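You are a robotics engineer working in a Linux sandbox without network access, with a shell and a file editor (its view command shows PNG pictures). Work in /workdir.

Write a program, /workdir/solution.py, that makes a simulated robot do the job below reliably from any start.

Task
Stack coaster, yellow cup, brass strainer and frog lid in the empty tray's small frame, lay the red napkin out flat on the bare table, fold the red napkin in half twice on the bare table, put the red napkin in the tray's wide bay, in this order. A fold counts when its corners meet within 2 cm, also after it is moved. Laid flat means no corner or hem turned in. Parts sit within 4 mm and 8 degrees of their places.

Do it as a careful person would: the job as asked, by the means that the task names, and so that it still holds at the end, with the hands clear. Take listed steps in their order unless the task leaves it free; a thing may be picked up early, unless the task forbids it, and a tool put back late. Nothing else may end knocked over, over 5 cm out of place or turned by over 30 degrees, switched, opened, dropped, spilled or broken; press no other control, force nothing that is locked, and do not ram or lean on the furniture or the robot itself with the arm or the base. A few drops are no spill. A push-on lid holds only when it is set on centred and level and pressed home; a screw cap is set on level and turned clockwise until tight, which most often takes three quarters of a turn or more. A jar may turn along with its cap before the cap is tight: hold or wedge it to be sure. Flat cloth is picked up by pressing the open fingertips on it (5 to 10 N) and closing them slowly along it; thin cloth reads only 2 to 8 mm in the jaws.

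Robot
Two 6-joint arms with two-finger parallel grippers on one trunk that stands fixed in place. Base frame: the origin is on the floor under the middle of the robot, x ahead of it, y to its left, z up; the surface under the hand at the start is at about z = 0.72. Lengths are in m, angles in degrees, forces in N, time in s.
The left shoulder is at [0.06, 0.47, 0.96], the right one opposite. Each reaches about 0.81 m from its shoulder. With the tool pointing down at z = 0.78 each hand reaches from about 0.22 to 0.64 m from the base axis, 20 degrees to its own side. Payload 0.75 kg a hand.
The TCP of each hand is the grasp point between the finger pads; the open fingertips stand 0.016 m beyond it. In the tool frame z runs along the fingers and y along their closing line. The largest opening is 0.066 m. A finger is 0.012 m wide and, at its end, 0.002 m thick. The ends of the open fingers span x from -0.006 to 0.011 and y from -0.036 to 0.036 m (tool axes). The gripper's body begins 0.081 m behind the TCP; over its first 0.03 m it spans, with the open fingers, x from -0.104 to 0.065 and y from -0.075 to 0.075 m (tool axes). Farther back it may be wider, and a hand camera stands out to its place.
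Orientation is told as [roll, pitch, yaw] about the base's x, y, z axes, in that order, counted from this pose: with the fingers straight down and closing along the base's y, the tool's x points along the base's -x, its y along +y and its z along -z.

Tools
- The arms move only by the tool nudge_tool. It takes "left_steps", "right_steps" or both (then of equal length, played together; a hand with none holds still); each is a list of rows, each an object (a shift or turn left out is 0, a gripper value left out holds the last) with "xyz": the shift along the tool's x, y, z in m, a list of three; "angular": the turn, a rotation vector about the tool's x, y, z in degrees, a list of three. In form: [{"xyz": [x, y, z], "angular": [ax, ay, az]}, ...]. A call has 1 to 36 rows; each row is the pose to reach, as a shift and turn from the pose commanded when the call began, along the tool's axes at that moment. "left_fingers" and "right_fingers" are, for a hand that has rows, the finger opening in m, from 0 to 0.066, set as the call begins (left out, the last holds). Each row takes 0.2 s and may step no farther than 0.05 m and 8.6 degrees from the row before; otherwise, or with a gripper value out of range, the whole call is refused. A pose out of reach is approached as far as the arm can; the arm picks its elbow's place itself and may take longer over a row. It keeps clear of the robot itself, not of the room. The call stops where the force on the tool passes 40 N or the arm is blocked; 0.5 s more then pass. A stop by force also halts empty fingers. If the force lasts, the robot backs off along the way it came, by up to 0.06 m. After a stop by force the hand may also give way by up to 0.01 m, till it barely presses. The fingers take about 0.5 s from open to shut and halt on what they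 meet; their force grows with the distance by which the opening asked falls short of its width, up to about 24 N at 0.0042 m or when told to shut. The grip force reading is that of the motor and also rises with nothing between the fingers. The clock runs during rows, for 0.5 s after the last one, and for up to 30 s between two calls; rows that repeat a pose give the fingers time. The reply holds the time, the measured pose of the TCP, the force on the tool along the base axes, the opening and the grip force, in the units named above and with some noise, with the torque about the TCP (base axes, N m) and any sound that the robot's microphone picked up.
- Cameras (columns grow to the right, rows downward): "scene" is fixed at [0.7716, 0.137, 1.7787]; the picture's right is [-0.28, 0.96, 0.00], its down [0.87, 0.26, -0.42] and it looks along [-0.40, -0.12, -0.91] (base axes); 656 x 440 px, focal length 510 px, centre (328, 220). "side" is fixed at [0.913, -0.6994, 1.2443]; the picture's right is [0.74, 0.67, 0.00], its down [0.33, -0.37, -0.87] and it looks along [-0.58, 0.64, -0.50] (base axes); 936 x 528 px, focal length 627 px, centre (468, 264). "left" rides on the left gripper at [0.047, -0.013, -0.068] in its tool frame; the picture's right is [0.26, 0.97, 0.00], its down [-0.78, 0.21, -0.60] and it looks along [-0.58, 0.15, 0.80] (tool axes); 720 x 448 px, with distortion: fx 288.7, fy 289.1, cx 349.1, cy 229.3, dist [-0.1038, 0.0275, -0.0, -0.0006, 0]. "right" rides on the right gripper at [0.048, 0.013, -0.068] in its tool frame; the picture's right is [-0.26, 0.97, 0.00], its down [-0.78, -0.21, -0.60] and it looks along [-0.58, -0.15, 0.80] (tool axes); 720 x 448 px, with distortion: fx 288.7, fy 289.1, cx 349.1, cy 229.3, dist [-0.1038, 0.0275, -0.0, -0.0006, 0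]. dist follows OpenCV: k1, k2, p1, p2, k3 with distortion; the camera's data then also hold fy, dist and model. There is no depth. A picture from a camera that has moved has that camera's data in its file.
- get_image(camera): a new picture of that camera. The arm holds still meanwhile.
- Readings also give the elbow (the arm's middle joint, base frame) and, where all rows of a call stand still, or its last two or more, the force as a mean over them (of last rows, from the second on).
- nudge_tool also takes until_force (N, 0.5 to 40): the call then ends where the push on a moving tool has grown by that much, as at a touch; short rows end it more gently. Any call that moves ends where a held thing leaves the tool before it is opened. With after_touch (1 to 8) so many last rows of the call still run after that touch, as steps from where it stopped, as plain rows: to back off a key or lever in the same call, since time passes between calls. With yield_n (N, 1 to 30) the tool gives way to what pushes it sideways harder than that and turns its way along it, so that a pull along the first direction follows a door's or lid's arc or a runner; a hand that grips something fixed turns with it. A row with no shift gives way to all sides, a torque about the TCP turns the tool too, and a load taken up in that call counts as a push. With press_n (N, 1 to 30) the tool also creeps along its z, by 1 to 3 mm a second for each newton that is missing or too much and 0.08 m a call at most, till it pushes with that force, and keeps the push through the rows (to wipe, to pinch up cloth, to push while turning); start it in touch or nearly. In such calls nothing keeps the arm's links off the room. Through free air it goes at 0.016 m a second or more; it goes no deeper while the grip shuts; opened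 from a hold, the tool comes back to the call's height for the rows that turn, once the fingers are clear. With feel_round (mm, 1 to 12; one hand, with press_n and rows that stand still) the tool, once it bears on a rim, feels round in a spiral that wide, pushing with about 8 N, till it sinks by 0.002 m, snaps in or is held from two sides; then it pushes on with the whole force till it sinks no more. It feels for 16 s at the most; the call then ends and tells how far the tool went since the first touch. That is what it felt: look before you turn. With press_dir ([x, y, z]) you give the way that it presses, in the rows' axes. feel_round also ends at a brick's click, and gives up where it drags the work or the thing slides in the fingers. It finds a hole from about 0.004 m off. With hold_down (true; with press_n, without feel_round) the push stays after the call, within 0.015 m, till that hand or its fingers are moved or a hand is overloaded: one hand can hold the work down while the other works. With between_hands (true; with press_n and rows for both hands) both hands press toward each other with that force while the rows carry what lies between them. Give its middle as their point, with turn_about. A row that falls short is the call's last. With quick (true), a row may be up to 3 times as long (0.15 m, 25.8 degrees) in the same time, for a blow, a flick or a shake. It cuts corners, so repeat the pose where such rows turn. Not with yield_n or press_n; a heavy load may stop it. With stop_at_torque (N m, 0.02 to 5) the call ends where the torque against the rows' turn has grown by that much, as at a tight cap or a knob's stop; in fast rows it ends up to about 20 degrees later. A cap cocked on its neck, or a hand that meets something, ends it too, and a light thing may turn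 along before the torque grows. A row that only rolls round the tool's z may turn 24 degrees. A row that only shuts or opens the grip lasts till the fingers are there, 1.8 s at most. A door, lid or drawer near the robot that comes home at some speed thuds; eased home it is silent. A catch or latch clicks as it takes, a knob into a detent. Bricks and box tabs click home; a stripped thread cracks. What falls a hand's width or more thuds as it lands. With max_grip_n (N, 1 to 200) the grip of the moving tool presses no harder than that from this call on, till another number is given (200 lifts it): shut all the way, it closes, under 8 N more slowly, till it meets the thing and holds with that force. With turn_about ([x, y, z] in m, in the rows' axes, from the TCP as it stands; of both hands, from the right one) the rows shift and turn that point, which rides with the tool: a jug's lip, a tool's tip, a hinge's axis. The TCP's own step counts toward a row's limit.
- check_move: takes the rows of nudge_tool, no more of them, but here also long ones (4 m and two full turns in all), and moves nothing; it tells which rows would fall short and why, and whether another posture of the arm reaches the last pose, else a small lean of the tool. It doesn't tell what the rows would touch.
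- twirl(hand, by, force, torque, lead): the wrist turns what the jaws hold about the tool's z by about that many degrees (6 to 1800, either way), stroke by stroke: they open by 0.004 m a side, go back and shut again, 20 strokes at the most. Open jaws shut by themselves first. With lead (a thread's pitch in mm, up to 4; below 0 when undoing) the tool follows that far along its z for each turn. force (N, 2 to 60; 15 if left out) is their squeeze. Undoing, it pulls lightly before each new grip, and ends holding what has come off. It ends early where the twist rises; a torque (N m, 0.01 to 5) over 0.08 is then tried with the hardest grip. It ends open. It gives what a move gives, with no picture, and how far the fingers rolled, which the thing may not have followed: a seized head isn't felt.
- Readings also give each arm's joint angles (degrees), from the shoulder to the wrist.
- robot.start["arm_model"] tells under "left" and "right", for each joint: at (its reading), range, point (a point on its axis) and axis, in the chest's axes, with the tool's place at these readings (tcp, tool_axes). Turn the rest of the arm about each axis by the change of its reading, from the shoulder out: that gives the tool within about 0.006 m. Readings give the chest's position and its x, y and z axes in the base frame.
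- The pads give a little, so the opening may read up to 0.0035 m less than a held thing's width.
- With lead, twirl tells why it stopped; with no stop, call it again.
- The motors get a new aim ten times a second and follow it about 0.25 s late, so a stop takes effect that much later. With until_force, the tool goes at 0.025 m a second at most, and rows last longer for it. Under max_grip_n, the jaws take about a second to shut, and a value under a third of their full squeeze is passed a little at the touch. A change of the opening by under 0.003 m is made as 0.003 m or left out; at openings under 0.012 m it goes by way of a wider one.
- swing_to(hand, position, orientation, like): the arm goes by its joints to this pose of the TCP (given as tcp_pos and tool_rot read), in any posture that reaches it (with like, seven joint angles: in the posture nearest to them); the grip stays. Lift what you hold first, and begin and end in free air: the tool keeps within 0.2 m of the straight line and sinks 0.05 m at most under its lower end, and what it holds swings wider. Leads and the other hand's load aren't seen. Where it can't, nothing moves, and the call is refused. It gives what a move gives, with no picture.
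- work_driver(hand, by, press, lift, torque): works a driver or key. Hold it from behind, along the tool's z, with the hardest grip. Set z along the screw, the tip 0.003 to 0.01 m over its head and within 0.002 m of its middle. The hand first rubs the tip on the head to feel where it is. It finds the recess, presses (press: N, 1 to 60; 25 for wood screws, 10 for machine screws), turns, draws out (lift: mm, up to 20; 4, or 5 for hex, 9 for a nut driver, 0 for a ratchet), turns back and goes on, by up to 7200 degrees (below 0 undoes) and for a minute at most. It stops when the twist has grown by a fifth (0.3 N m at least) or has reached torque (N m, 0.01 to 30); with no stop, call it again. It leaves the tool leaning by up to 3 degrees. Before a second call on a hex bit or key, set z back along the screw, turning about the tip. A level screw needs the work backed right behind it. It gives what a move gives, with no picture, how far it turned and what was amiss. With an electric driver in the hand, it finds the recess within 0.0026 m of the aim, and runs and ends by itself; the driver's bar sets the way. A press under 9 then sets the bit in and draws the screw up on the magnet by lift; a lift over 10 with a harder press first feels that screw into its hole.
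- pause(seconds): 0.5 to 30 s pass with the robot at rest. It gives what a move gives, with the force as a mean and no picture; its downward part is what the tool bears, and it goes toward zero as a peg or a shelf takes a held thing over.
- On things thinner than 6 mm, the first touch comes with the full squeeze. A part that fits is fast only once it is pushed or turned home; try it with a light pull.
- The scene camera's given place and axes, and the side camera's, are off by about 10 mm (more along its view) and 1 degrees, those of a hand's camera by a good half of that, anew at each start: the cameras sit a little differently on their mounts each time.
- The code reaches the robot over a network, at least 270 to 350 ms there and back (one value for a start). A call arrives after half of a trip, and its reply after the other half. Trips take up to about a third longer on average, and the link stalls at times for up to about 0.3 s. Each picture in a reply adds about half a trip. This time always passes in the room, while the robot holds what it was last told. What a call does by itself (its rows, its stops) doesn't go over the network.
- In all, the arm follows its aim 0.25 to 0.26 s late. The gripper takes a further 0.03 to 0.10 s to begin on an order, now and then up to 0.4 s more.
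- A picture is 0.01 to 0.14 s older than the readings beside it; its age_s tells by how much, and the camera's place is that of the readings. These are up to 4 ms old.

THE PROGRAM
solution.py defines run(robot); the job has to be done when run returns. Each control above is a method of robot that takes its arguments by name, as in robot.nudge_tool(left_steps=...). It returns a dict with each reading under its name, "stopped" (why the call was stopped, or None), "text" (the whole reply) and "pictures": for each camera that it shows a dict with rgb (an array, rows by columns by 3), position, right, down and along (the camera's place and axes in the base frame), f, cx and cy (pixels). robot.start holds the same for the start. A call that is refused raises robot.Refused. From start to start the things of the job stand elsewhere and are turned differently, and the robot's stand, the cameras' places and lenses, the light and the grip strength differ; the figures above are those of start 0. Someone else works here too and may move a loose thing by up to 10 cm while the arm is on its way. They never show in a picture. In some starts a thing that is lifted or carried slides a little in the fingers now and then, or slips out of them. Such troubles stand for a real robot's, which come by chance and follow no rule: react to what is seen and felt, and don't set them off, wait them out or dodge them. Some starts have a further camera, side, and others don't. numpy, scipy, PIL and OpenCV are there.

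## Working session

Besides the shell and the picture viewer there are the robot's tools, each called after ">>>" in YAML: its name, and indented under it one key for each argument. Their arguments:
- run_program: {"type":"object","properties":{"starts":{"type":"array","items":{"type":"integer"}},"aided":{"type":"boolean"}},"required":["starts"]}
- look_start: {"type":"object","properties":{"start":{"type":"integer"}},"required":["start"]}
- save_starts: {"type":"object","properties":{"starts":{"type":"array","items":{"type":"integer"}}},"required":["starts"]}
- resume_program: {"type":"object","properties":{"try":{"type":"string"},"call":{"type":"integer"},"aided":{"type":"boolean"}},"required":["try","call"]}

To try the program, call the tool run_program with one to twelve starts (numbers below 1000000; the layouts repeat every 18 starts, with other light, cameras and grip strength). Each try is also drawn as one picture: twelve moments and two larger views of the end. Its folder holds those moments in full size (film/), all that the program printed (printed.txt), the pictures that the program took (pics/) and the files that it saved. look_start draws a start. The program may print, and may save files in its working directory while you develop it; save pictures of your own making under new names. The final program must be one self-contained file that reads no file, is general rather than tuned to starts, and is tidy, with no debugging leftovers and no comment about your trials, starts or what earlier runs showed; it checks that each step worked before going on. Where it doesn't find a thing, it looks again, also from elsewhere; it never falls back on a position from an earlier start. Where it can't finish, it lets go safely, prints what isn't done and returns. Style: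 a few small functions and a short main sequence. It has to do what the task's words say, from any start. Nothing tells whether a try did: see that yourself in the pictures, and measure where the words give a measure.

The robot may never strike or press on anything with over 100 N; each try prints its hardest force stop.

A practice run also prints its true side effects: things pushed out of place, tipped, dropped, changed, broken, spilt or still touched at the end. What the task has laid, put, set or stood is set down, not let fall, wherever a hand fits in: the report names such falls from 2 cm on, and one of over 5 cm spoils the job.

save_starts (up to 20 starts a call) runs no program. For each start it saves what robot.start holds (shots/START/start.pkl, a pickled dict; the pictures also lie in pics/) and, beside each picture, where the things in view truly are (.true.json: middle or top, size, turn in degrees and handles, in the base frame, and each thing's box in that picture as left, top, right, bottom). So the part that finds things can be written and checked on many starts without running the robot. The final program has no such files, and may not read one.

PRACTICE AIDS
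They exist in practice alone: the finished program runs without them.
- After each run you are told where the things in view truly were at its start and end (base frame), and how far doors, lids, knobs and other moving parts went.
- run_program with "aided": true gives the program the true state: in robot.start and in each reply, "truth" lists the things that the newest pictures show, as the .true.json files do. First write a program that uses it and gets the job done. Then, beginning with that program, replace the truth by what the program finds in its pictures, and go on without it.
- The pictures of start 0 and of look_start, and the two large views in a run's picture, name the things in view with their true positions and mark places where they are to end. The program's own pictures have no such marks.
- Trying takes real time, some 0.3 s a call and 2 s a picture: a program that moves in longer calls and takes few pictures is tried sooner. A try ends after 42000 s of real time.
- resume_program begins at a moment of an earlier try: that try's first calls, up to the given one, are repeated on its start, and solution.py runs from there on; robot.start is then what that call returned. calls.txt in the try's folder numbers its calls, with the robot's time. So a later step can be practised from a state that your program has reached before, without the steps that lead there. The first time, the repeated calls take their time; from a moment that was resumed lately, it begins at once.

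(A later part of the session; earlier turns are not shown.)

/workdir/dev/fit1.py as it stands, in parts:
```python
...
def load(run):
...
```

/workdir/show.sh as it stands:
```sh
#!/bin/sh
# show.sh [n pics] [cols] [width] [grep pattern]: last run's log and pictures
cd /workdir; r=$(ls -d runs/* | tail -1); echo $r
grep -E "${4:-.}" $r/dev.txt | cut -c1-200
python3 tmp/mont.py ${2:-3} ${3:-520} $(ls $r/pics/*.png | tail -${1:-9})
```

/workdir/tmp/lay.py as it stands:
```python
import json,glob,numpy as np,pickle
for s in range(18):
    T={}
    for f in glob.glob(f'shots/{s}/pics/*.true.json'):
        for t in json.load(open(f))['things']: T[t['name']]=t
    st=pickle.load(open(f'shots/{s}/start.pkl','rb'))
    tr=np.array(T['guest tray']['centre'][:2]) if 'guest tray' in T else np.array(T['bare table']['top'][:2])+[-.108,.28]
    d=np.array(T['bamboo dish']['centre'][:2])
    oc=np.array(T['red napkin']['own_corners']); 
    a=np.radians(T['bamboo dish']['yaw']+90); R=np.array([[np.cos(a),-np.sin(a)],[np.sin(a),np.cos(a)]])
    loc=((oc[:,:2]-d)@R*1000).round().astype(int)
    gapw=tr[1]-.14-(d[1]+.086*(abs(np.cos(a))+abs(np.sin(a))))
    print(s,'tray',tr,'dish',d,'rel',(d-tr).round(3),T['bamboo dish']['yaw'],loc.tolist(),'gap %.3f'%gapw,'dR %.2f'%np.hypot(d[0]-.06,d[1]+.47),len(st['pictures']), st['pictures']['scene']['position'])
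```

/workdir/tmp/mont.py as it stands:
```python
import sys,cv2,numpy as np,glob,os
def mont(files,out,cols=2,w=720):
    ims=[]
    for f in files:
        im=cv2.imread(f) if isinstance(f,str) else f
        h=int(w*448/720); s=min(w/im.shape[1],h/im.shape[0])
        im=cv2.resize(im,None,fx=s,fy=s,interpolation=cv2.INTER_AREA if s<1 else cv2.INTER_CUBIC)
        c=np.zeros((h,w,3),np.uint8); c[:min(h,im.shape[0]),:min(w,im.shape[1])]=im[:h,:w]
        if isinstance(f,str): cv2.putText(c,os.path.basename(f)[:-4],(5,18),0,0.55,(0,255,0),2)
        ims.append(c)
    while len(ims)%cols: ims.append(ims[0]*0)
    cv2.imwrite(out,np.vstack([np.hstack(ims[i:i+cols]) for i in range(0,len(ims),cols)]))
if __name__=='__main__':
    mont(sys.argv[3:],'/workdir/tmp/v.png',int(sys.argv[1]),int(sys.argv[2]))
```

```bash
cd /workdir; ./show.sh 20 4 460 'NAP|down|shut|err|^ \[|stop'
```

```text
runs/020_start0
down right [-0.6628 -1.8966  6.5219]
shut [3.0559 5.819  3.7101] 0.003
down left [-1.1977  0.4884  4.5738]
shut [-2.463  -9.5523 -0.8379] 0.0024
NAP [[0.367, 0.131, 0.731], [0.298, -0.11, 0.738], [0.301, -0.126, 0.721], [0.368, 0.132, 0.721]] 0.45 0.74
NAP [[0.361, 0.108, 0.74], [0.303, -0.109, 0.738], [0.306, -0.124, 0.721], [0.36, 0.122, 0.723]] 0.43 0.757
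NAP [[0.322, 0.12, 1.01], [0.312, 0.074, 0.799], [0.403, 0.094, 0.764], [0.449, 0.115, 0.945]] 0.14 1.025
NAP [[0.313, -0.05, 0.852], [0.323, -0.003, 0.72], [0.443, 0.036, 0.728], [0.437, -0.057, 0.786]] 0.2 0.87
NAP [[0.348, -0.072, 0.847], [0.319, -0.005, 0.721], [0.441, 0.036, 0.73], [0.456, -0.072, 0.771]] 0.22 0.862
NAP [[0.349, -0.041, 0.816], [0.318, -0.005, 0.721], [0.44, 0.036, 0.732], [0.421, -0.055, 0.722]] 0.2 0.823
NAP [[0.316, -0.067, 0.727], [0.315, -0.007, 0.721], [0.438, 0.036, 0.733], [0.431, -0.065, 0.723]] 0.22 0.787
NAP [[0.316, -0.067, 0.727], [0.315, -0.007, 0.721], [0.438, 0.036, 0.733], [0.431, -0.065, 0.723]] 0.22 0.787
err [[-59.   -41.25   1.  ]
 [-60.    18.75  -5.  ]
 [ 63.    61.75   7.  ]
 [ 56.   -39.25  -3.  ]]
```

View /workdir/tmp/v.png

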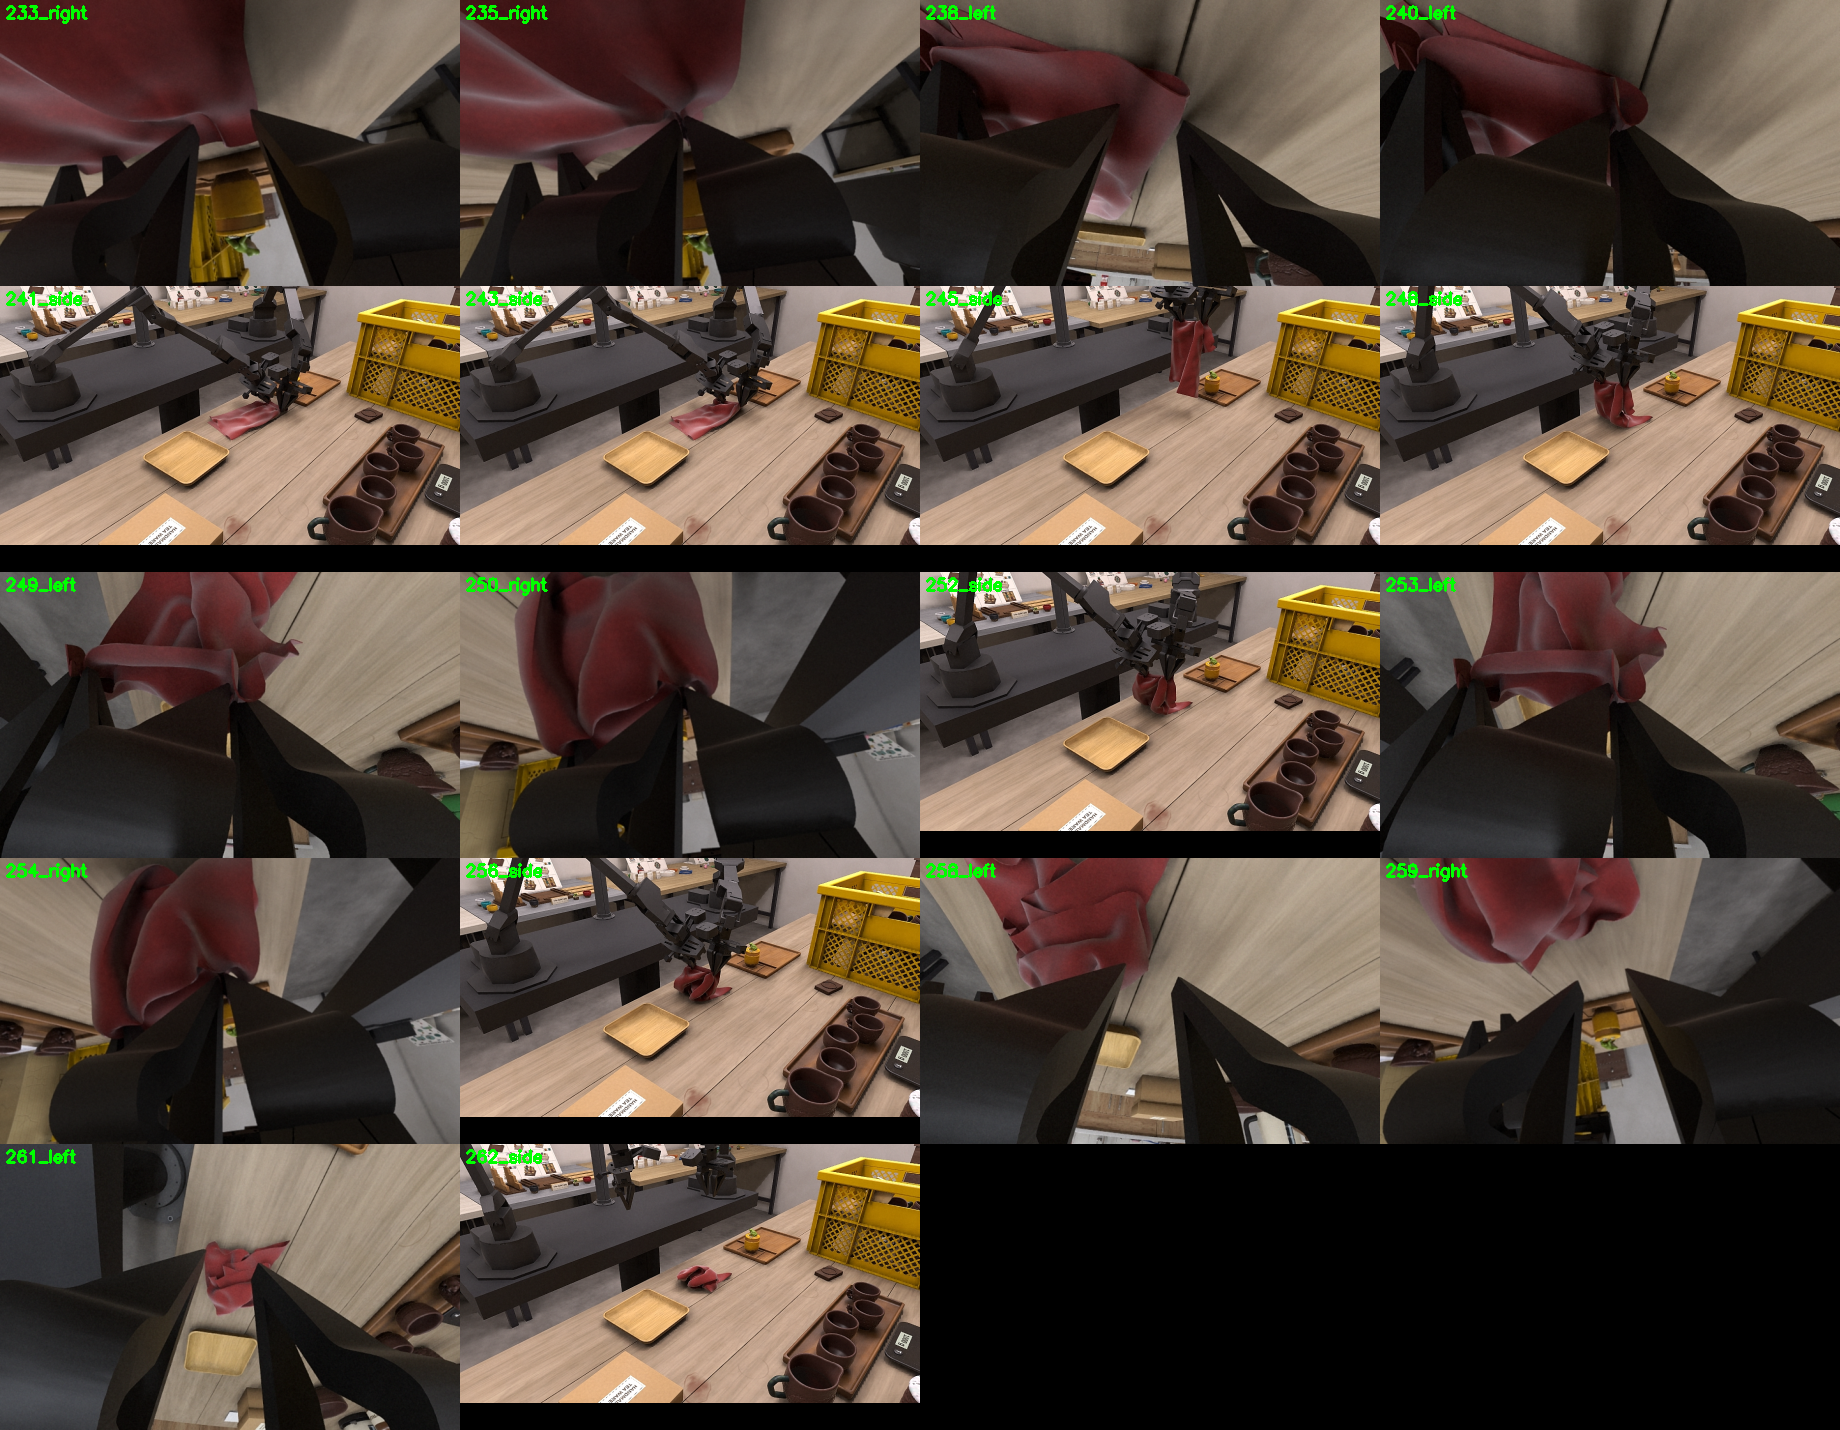

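```bash
cd /workdir && wc -l src/*.py dev/*.py && cat src/a_base.py src/b_robot.py
```

```text
   88 src/a_base.py
  135 src/b_robot.py
   70 src/c_vision.py
   20 dev/cam.py
   17 dev/col.py
  102 dev/fit0.py
   58 dev/fit1.py
   72 dev/fit2.py
   21 dev/fric.py
   73 dev/hooks.py
   28 dev/kin.py
   28 dev/sfm.py
   22 dev/x1.py
   18 dev/x2.py
  752 total
"""Stacks a guest tea set in its tray, then lays out, folds and stows the napkin.

The scene camera finds things and checks each step; the hand cameras calibrate the arms
and measure close up. A hand's pose is that of the point between its fingertips.
Lengths are in metres and angles in degrees unless a comment says otherwise.
"""
import copy

import cv2
import numpy as np
from scipy import ndimage
from scipy.optimize import least_squares
from scipy.spatial.transform import Rotation

TABLE = 0.72                 # height of the table top
TIP = 0.016                  # fingertips beyond the TCP
OPEN = 0.066                 # largest finger opening
UP = np.array([0.0, 0.0, 1.0])


class Trouble(Exception):
    """A step that could not be done."""


# ---------------------------------------------------------------- geometry

def turn(vector):
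    """Rotation matrix of a rotation vector in radians."""
    return cv2.Rodrigues(np.asarray(vector, float))[0]


def frame(rotation=np.eye(3), position=(0, 0, 0)):
    pose = np.eye(4)
    pose[:3, :3], pose[:3, 3] = rotation, position
    return pose


def level(position, yaw=0.0):
    return frame(turn(UP * np.radians(yaw)), position)


def hand_pose(tip, yaw=0.0, lean=0.0):
    """Fingers down, closing across the heading yaw and leaning toward it."""
    return level(tip, yaw) @ frame(turn([0, -np.radians(lean), 0]) @ np.diag([-1.0, 1, -1]))


def shifted(pose, by):
    return frame(position=by) @ pose


def apply(pose, points):
    return np.asarray(points) @ pose[:3, :3].T + pose[:3, 3]


def gap(a, b):
    """Shift and rotation vector (radians) from pose a to pose b, in base axes."""
    return b[:3, 3] - a[:3, 3], Rotation.from_matrix(b[:3, :3] @ a[:3, :3].T).as_rotvec()


def between(a, b, share):
    shift, spin = gap(a, b)
    return frame(turn(spin * share) @ a[:3, :3], a[:3, 3] + shift * share)


def norm(v):
    return np.linalg.norm(v, axis=-1)


def unit(v):
    return v / (norm(v)[..., None] + 1e-12)


def heading(v):
    return np.degrees(np.arctan2(v[1], v[0]))


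def toward(yaw):
    return np.array([np.cos(np.radians(yaw)), np.sin(np.radians(yaw)), 0.0])


def wrap(angle, period=360):
    return (angle + period / 2) % period - period / 2


def at_height(point, height):
    return np.array([point[0], point[1], TABLE + height])


# ---------------------------------------------------------------- the robot

class Arm:
    """Kinematics of one arm, with the errors that its readings do not show."""

    JOINTS = [0, 1, 3, 4, 5, 6]
    # Spread of the errors: joint zeros (radians), base shift, camera shift and turn.
    SPREAD = np.array([.012, .008, .008, .04, .04, .05] + [.006] * 3 + [.004] * 3 + [.008] * 3)

    def __init__(self, side, start):
        model, chest = start["arm_model"][side], np.array(start["chest position"])
        self.side = side
        self.zero = np.radians(model["at"])[self.JOINTS]
        self.limits = np.radians(model["range"])[self.JOINTS]
        self.points = np.array(model["point"])[self.JOINTS] + chest
        self.axes = unit(np.array(model["axis"])[self.JOINTS])
        tool = Rotation.from_matrix(np.array(model["tool_axes"]).T).as_matrix()
        self.tool = frame(tool, model["tcp"] + chest) @ frame(position=UP * TIP)
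        self.shoulder = self.points[1]
        self.error = np.zeros(len(self.SPREAD))
        self.note(start)
        self.sent, self.trim = self.read, np.zeros(6)

    def note(self, reply):
        angles = Rotation.from_euler("xyz", reply[self.side + "_tool_rot"], degrees=True)
        tcp = frame(angles.as_matrix() @ np.diag([-1.0, 1, -1]), reply[self.side + "_tcp_pos"])
        self.read = tcp @ frame(position=UP * TIP)
        self.joints = np.radians(reply[self.side + "_joint angles"])[self.JOINTS]
        self.width = reply[self.side + "_grip_width"]

    def chain(self, joints):
        """The hand's pose, and a point and the axis of each joint."""
        pose, points, axes = np.eye(4), [], []
        for point, axis, angle in zip(self.points, self.axes, joints - self.zero):
            points.append(apply(pose, point))
            axes.append(pose[:3, :3] @ axis)
            spin = turn(axis * angle)
            pose = pose @ frame(spin, point - spin @ point)
        return pose @ self.tool, np.array(points), np.array(axes)

    def solve(self, pose, joints):
        """Joint angles near the given ones for a pose, and how far they miss it."""
        for _ in range(25):
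            now, points, axes = self.chain(joints)
            miss = np.concatenate(gap(now, pose))
            if norm(miss) < 2e-5:
                break
            slope = np.hstack([np.cross(axes, now[:3, 3] - points), axes]).T
            step = slope.T @ np.linalg.solve(slope @ slope.T + 1e-4 * np.eye(6), miss)
            joints = np.clip(joints + step / max(1, 2 * norm(step)), *self.limits.T)
        return joints, norm(miss)

    def correction(self, joints, error):
        """Takes a pose as read at these joint angles to the true one."""
        true = shifted(self.chain(joints + error[:6])[0], error[6:9])
        return true @ np.linalg.inv(self.chain(joints)[0])

    @property
    def pose(self):
        return self.correction(self.joints, self.error) @ self.read

    @property
    def tip(self):
        return self.pose[:3, 3]

    @property
    def aim(self):
        return self.correction(self.joints, self.error) @ self.sent

    def as_read(self, poses):
        """The poses to command so that the hand truly takes the given ones."""
        joints, out = self.joints + self.error[:6], []
        for pose in poses:
            joints, _ = self.solve(shifted(pose, -self.error[6:9]), joints)
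            out.append(np.linalg.inv(self.correction(joints - self.error[:6], self.error)) @ pose)
        return out


class Rig:
    """Both arms and the cameras."""

    def __init__(self, robot):
        self.robot = robot
        self.left, self.right = Arm("left", robot.start), Arm("right", robot.start)
        self.arms = (self.left, self.right)

    def move(self, paths, speed=0.18, rest=0, grip=None, **options):
        """Takes each hand through its list of poses, in step. True unless it was stopped."""
        lasts, dense = {arm: arm.aim for arm in paths}, {arm: [] for arm in paths}
        for goals in zip(*paths.values()):
            goals = dict(zip(paths, goals))
            gaps = [gap(lasts[arm], goals[arm]) for arm in paths]
            count = max(max(norm(s) / (0.2 * speed), np.degrees(norm(r)) / 7) for s, r in gaps)
            count = max(1, int(np.ceil(count)))
            for arm in paths:
                dense[arm] += [between(lasts[arm], goals[arm], (k + 1) / count) for k in range(count)]
            lasts = goals
        dense = {arm: arm.as_read(poses + poses[-1:] * rest) for arm, poses in dense.items()}
        for first in range(0, len(dense[next(iter(paths))]), 36):
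            if not self.send({arm: poses[first:first + 36] for arm, poses in dense.items()}, grip, options):
                return False
        return True

    def send(self, commands, grip, options):
        call = dict(options)
        for arm, poses in commands.items():
            rows = [np.linalg.inv(arm.sent) @ pose for pose in poses]
            rows = [frame(position=UP * TIP) @ row @ frame(position=-UP * TIP) for row in rows]
            call[arm.side + "_steps"] = [
                {"xyz": row[:3, 3].tolist(),
                 "angular": Rotation.from_matrix(row[:3, :3]).as_rotvec(degrees=True).tolist()}
                for row in rows]
            if grip is not None:
                call[arm.side + "_fingers"] = float(grip)
        reply = self.robot.nudge_tool(**call)
        for arm in self.arms:
            arm.note(reply)
        for arm, poses in commands.items():
            arm.sent = arm.read if reply["stopped"] or "press_n" in options else poses[-1]
        return not reply["stopped"]

    def settle(self, goals, within=0.001, tries=4):
        """Leads the commands on until the lagging hands stand at their goals."""
        for _ in range(tries):
            gaps = {arm: gap(arm.pose, goal) for arm, goal in goals.items()}
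            if all(norm(s) < within and norm(r) < 10 * within for s, r in gaps.values()):
                return True
            self.move({arm: [frame(turn(r) @ arm.aim[:3, :3], arm.aim[:3, 3] + s)]
                       for arm, (s, r) in gaps.items()}, speed=0.05, rest=1)
        return False

    def fingers(self, arms, width, rows=3, **options):
        self.send({arm: [arm.sent] * rows for arm in arms}, width, options)
```

```bash
cd /workdir && cat src/c_vision.py dev/hooks.py dev/x2.py build.sh show.sh
```

```text
# ---------------------------------------------------------------- pictures

class Stand:
    """The scene camera's mount: its shift and turn from the given place."""

    SPREAD = np.array([.015] * 3 + [.025] * 3)
    side = "scene"

    def __init__(self):
        self.error = np.zeros(6)


class View:
    """One picture, and the way between its pixels and the base frame."""

    def __init__(self, picture, mount):
        self.rgb, self.mount = np.asarray(picture["rgb"]), mount
        axes = np.array([picture["right"], picture["down"], picture["along"]]).T
        self.given = frame(Rotation.from_matrix(axes).as_matrix(), picture["position"])
        self.lens = np.array([[picture["f"], 0, picture["cx"]],
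                              [0, picture.get("fy", picture["f"]), picture["cy"]], [0, 0, 1.0]])
        self.warp = np.array(picture.get("dist", np.zeros(5)), float)
        if isinstance(mount, Arm):
            self.joints, self.read, self.width = mount.joints, mount.read, mount.width
        self.pose = self.place(mount.error)

    def place(self, error):
        """The camera's pose, given the errors of what it is mounted on."""
        carrier, seat = np.eye(4), self.given
        if isinstance(self.mount, Arm):
            carrier = self.mount.correction(self.joints, error) @ self.read
            seat = np.linalg.inv(self.read) @ self.given
        return carrier @ frame(turn(error[-3:]) @ seat[:3, :3], seat[:3, 3] + error[-6:-3])

    def project(self, points, pose=None):
        """Pixels of points; those far outside the field of view stay far outside."""
        pose = self.pose if pose is None else pose
        seen = (np.asarray(points) - pose[:3, 3]) @ pose[:3, :3]
        depth = np.maximum(seen[..., 2], 1e-3)
        x, y = seen[..., 0] / depth, seen[..., 1] / depth
        k1, k2, p1, p2, k3 = self.warp
        r = np.minimum(x * x + y * y, 4)
        gain = 1 + r * (k1 + r * (k2 + r * k3))
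        u = x * gain + 2 * p1 * x * y + p2 * (r + 2 * x * x)
        v = y * gain + 2 * p2 * x * y + p1 * (r + 2 * y * y)
        return np.stack([u, v], -1) * self.lens[[0, 1], [0, 1]] + self.lens[:2, 2]

    def rays(self, pixels):
        pixels = np.asarray(pixels, float).reshape(-1, 1, 2)
        flat = cv2.undistortPointsIter(pixels, self.lens, self.warp, None, None, (3, 30, 1e-9))[:, 0]
        return unit(np.c_[flat, np.ones(len(flat))] @ self.pose[:3, :3].T)

    def ground(self, pixels, height=0.0):
        """Where the pixels' rays meet a level plane this high over the table."""
        rays, eye = self.rays(pixels), self.pose[:3, 3]
        return eye + rays * ((TABLE + height - eye[2]) / np.minimum(rays[:, 2], -1e-3))[:, None]

    def sample(self, image, points):
        """The image's values at a grid of points; zero outside it."""
        pixels = np.clip(self.project(points), -9, 9999).astype(np.float32)
        return cv2.remap(image, pixels[..., 0], pixels[..., 1], cv2.INTER_LINEAR)


def tints(rgb, blur=0.7):
    """Per pixel: log of red over green, of green over blue and of the brightness."""
    soft = cv2.GaussianBlur(rgb.astype(np.float32), (0, 0), blur) + 8
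    logs = np.log(soft)
    return np.dstack([logs[..., 0] - logs[..., 1], logs[..., 1] - logs[..., 2], np.log(soft.mean(2))])
# ---- dev hooks
import pickle, os, time, builtins, traceback
np.set_printoptions(precision=4,suppress=True,linewidth=200)
T0=time.time(); LOGF=open('dev.txt','w')
def log(*a):
    print(*a,file=LOGF); LOGF.flush()
class Spy:
    def __init__(s,robot):
        s.r=robot; s.start=robot.start; s.Refused=robot.Refused; s.n=0; s.T={}; s.last=robot.start; s.see(robot.start); s.pics=[]
    def see(s,r):
        for t in r.get('truth',[]) or []: s.T[t['name']]=t
    def nudge_tool(s,**k):
        s.n+=1; r=s.r.nudge_tool(**k); s.see(r); s.last=r
        hs=[h for h in ('left','right') if h+'_steps' in k]
        log(f"#{s.n} t={r['t']} rt={time.time()-T0:.0f}",len(k[hs[0]+'_steps']),{a:b for a,b in k.items() if 'steps' not in a},*[f"{h[0]}:{r[h+'_tcp_pos']}{r[h+'_tool_rot']} F{r[h+'_force']} w{r[h+'_grip_width']}" for h in hs],r['stopped'] or '',[l for l in r['text'].split('\n') if not l.startswith(('t:','left','right','chest','stop'))] or '')
        return r
    def get_image(s,**k):
        s.n+=1; r=s.r.get_image(**k); s.see(r); log(f'#{s.n} pic',k)
        s.pics.append((s.n,k['camera'],{a:b for a,b in s.last.items() if a not in('pictures','arm_model')},{a:b for a,b in r['pictures'][k['camera']].items() if a!='rgb'},r.get('truth')))
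        return r
    def __getattr__(s,a):
        def f(**k):
            s.n+=1; r=getattr(s.r,a)(**k); log(f'#{s.n}',a,r['text'][:300] if a=='check_move' else ''); return r
        return f
def load_cal(rig,run):
    for arm in rig.arms:
        p=pickle.load(open(f'/workdir/{run}/p2_{arm.side}.pkl','rb'))[0]
        arm.error=np.r_[p[:6],p[18:21],p[6:12]]
        arm.error[4]+=p[16]*0.0
def nap(R,*cams):
    for c in cams or ['scene']: R.get_image(camera=c)
    t=R.T['red napkin']; log('NAP',t['own_corners'],t['lies_open'],t['top_z']); return np.array(t['own_corners'])
def devrig(robot,run='runs/003_start0',start=0):
    R=Spy(robot)
    if 'arm_model' not in R.start:
        log('no arm model'); R.start=dict(R.start); R.start['arm_model']=pickle.load(open(f'/workdir/shots/{start}/start.pkl','rb'))['arm_model']
    rig=Rig(R)
    if run: load_cal(rig,run)
    return R,rig
def tpinch(R,rig,A,p,yaw,lean=0,w=.05,press=7,floor=0,pics=False,**k):
    g=hand_pose(at_height(p,floor),yaw,lean)
    rig.move({A:[shifted(g,UP*.08),shifted(g,UP*.04)]},grip=w); rig.settle({A:shifted(g,UP*.04)},.002,1)
    rig.move({A:[shifted(g,UP*.003)]},speed=.05); log('down',(A.tip-g[:3,3])*1000)
    d=(-A.pose[2,:3]).tolist()
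    rig.send({A:[A.sent]*6},None,dict(press_n=press,press_dir=d)); log('pressed',(A.tip-g[:3,3])*1000)
    if pics: R.get_image(camera=A.side)
    rig.send({A:[A.sent]*6},0,dict(press_n=press,press_dir=d,**k)); log('shut',(A.tip-g[:3,3])*1000)
    if pics: R.get_image(camera=A.side)
    return g
def both(rig,x,z,half,lean,yc=0.0,yaw=45): return {rig.left:hand_pose([x,yc+half,TABLE+z],-yaw,lean),rig.right:hand_pose([x,yc-half,TABLE+z],yaw,lean)}
def go(rig,*ps,**k): rig.move({a:[p[a] for p in ps] for a in ps[0]},**k)
def diag(c,i):
    d=unit(unit((c[i-1]-c[i])*[1,1,0])+unit((c[(i+1)%4]-c[i])*[1,1,0])); return d
def pinch2(R,rig,G,w=.03,press=7,pics=False):
    go(rig,{a:shifted(g,UP*.07) for a,g in G.items()},{a:shifted(g,UP*.03) for a,g in G.items()},grip=w); rig.settle({a:shifted(g,UP*.03) for a,g in G.items()},.002,1)
    go(rig,{a:shifted(g,UP*-.001) for a,g in G.items()},speed=.05)
    for a,g in G.items():
        log('down',a.side,(a.tip-g[:3,3])*1000); d=(-a.pose[2,:3]).tolist()
        rig.send({a:[a.sent]*4},None,dict(press_n=press,press_dir=d))
        if pics: R.get_image(camera=a.side)
        rig.send({a:[a.sent]*5},0,dict(press_n=press,press_dir=d)); log('shut',(a.tip-g[:3,3])*1000,a.width)
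        if pics: R.get_image(camera=a.side)
    return all(a.width>.001 for a in G)
def down(a): return (-a.pose[2,:3]).tolist()
def land(rig,a,g,n,w=None,**k):
    rig.move({a:[shifted(g,UP*.07),shifted(g,UP*.02)]},grip=w); rig.move({a:[shifted(g,UP*-.002)]},speed=.05)
    rig.send({a:[a.sent]*4},None,dict(press_n=n,press_dir=down(a),**k))
def sides(c): return (norm((c-np.roll(c,-1,0))[:,:2])*1000).round(), (norm((c-np.roll(c,2,0))[:2,:2])*1000).round()
def hview(R,arm): return View(R.get_image(camera=arm.side)['pictures'][arm.side],arm)
def redpts(v,h=.002):
    t=tints(v.rgb); m=((t[...,0]-t[...,1]>.22)&(v.rgb[...,0]>50)&(t[...,1]<.08)).astype(np.uint8); m=cv2.morphologyEx(m,cv2.MORPH_OPEN,np.ones((3,3)))
    cs=cv2.findContours(m,cv2.RETR_EXTERNAL,cv2.CHAIN_APPROX_NONE)[0]
    return v.ground(max(cs,key=cv2.contourArea)[:,0],h)
def run(robot):
    R,rig=devrig(robot); L,A=rig.arms
    near=np.array([.340,.131,0]); far=np.array([.4557,.1114,0])
    YL,YA=-98,82; LL,LA=20,35
    G={A:hand_pose(at_height(near+[.017,-.016,0],.005+.005),YA,LA),L:hand_pose(at_height(far+[-.018,-.016,0],.003),YL,LL)}
    go(rig,{A:hand_pose([.33,.03,.84],YA,LA),L:hand_pose([.44,.13,.84],YL,LL)})
    if not pinch2(R,rig,G,.030,9,True): return
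    nap(R,'side')
    def P(y,z,dx=0): return {A:hand_pose([.31+dx,y,TABLE+z+.008],90,LA),L:hand_pose([.31+.088+dx,y,TABLE+z+.003],-90,LL)}
    go(rig,{a:shifted(g,UP*.04+[0,-.01,0]) for a,g in G.items()},speed=.06); nap(R,'side')
    go(rig,P(.05,.15,.02),P(.03,.30),P(.11,.30),speed=.1); nap(R,'side')
    go(rig,P(.07,.255),P(.02,.22),P(-.06,.14),speed=.08); c=nap(R,'side','left','right')
    y=(c[1,1]+c[2,1])/2-.014; dx=(c[1,0]+c[2,0])/2+.016-.31
    go(rig,P(y-.11,.115,dx),P(y-.035,.04,dx),speed=.06); c=nap(R,'side','left','right')
    y=(c[1,1]+c[2,1])/2-.014
    go(rig,P(y,.010,dx),speed=.04); c=nap(R,'side')
    rig.fingers([L,A],.025); nap(R,'left','right')
    go(rig,P(y,.06,dx),{A:hand_pose([.28,-.15,.88],60,10),L:hand_pose([.36,.10,.88],-90,0)}); c=nap(R,'left','side'); log('err',(c-c.mean(0))*1000)
#!/bin/sh
# usage: build.sh [dev main]; without argument: the final program
cd /workdir
if [ -n "$1" ]; then cat src/*.py dev/hooks.py "$@" > solution.py; else cat src/*.py > solution.py; fi
python3 -m py_compile solution.py && wc -l solution.py
#!/bin/sh
# show.sh [n pics] [cols] [width] [grep pattern]: last run's log and pictures
cd /workdir; r=$(ls -d runs/* | tail -1); echo $r
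grep -E "${4:-.}" $r/dev.txt | cut -c1-200
python3 tmp/mont.py ${2:-3} ${3:-520} $(ls $r/pics/*.png | tail -${1:-9})
```

```bash
cd /workdir && python3 tmp/lay.py; python3 -c "
import json
for t in json.load(open('shots/0/pics/000_scene.true.json'))['things']:
    if t['name'] in('red napkin',): print(t)
import glob
print(glob.glob('runs/018_start0/*'))
"; nproc; tail -5 runs/020_start0/dev.txt | cut -c1-300; python3 tmp/mont.py 3 520 $(ls runs/018_start0/pics/*.png | tail -6)
```

```text
0 tray [0.385 0.32 ] dish [ 0.401 -0.297] rel [ 0.016 -0.617] -86.0 [[-78, 75], [-83, -62], [75, -73], [71, 77]] gap 0.385 dR 0.38 4 [0.7716 0.137  1.7787]
1 tray [0.385 0.32 ] dish [ 0.41  -0.265] rel [ 0.025 -0.585] -77.0 [[-78, 75], [-83, -63], [74, -75], [71, 76]] gap 0.342 dR 0.41 4 [0.6186 0.021  1.8307]
2 tray [0.485 0.37 ] dish [ 0.53  -0.273] rel [ 0.045 -0.643] -83.0 [[-78, 75], [-83, -62], [75, -74], [71, 77]] gap 0.407 dR 0.51 4 [0.5064 0.3018 1.8268]
3 tray [0.435 0.37 ] dish [ 0.471 -0.211] rel [ 0.036 -0.581] -82.0 [[-77, 75], [-84, -62], [74, -75], [71, 76]] gap 0.344 dR 0.49 4 [0.5909 0.1019 1.8466]
4 tray [0.385 0.32 ] dish [ 0.427 -0.33 ] rel [ 0.042 -0.65 ] -101.0 [[-79, 74], [-83, -63], [75, -74], [71, 77]] gap 0.409 dR 0.39 4 [ 0.6167 -0.033   1.8215]
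5 tray [0.385 0.42 ] dish [ 0.419 -0.262] rel [ 0.034 -0.682] -97.0 [[-79, 75], [-84, -63], [74, -75], [70, 76]] gap 0.446 dR 0.41 4 [0.8378 0.1539 2.1508]
6 tray [0.335 0.32 ] dish [ 0.421 -0.285] rel [ 0.086 -0.605] -80.0 [[-78, 76], [-83, -63], [74, -74], [70, 77]] gap 0.365 dR 0.41 4 [ 0.6861 -0.0755  2.1533]
7 tray [0.385 0.32 ] dish [ 0.5   -0.269] rel [ 0.115 -0.589] -127.0 [[-79, 75], [-83, -63], [75, -73], [70, 78]] gap 0.329 dR 0.48 4 [0.792  0.3446 1.8796]
8 tray [0.385 0.32 ] dish [ 0.464 -0.354] rel [ 0.079 -0.674] -92.0 [[-79, 74], [-84, -63], [75, -73], [70, 77]] gap 0.445 dR 0.42 4 [ 0.1378 -0.2885  2.0934]
9 tray [0.385 0.22 ] dish [ 0.458 -0.387] rel [ 0.073 -0.607] -98.0 [[-78, 76], [-84, -61], [74, -74], [71, 76]] gap 0.370 dR 0.41 4 [0.6076 0.0439 1.7842]
10 tray [0.385 0.22 ] dish [ 0.441 -0.404] rel [ 0.056 -0.624] -108.0 [[-78, 76], [-84, -62], [74, -74], [71, 77]] gap 0.376 dR 0.39 4 [ 0.4494 -0.2535  1.7831]
11 tray [0.385 0.42 ] dish [ 0.475 -0.173] rel [ 0.09  -0.593] -110.0 [[-78, 75], [-82, -63], [75, -74], [71, 77]] gap 0.343 dR 0.51 4 [ 0.5793 -0.1073  1.8256]
12 tray [0.485 0.42 ] dish [ 0.609 -0.19 ] rel [ 0.124 -0.61 ] -68.0 [[-79, 75], [-83, -64], [75, -74], [71, 76]] gap 0.358 dR 0.62 4 [0.7095 0.1049 1.8168]
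13 tray [0.385 0.42 ] dish [ 0.496 -0.188] rel [ 0.111 -0.608] -87.0 [[-78, 75], [-83, -63], [74, -75], [71, 75]] gap 0.378 dR 0.52 4 [0.7897 0.2897 2.153 ]
14 tray [0.385 0.42 ] dish [ 0.387 -0.203] rel [ 0.002 -0.623] -94.0 [[-77, 76], [-84, -62], [74, -75], [72, 75]] gap 0.391 dR 0.42 4 [0.7839 0.4008 2.1344]
15 tray [0.435 0.37 ] dish [ 0.486 -0.223] rel [ 0.051 -0.593] -99.0 [[-79, 75], [-83, -64], [76, -74], [71, 76]] gap 0.355 dR 0.49 4 [ 0.6176 -0.1333  1.8159]
16 tray [0.335 0.27 ] dish [ 0.447 -0.345] rel [ 0.112 -0.615] -90.0 [[-78, 75], [-83, -63], [75, -74], [71, 77]] gap 0.389 dR 0.41 4 [ 0.5559 -0.1841  1.7914]
17 tray [0.335 0.37 ] dish [ 0.325 -0.312] rel [-0.01  -0.682] -102.0 [[-78, 74], [-83, -64], [75, -74], [71, 76]] gap 0.440 dR 0.31 4 [ 0.3643 -0.1144  1.8344]
{'name': 'red napkin', 'centre': [0.399, -0.296, 0.738], 'corners': [[0.481, -0.365, 0.725], [0.466, -0.215, 0.73], [0.32, -0.225, 0.735], [0.323, -0.365, 0.748]], 'top_z': 0.766, 'own_corners': [[0.318, -0.228, 0.749], [0.323, -0.365, 0.748], [0.481, -0.365, 0.725], [0.466, -0.215, 0.73]], 'lies_open': 0.31, 'box': [167, 176, 246, 249]}
['runs/018_start0/film', 'runs/018_start0/dev.txt', 'runs/018_start0/calls.txt', 'runs/018_start0/solution.py', 'runs/018_start0/printed.txt', 'runs/018_start0/pics', 'runs/018_start0/film.png']
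2
NAP [[0.316, -0.067, 0.727], [0.315, -0.007, 0.721], [0.438, 0.036, 0.733], [0.431, -0.065, 0.723]] 0.22 0.787
err [[-59.   -41.25   1.  ]
 [-60.    18.75  -5.  ]
 [ 63.    61.75   7.  ]
 [ 56.   -39.25  -3.  ]]
```

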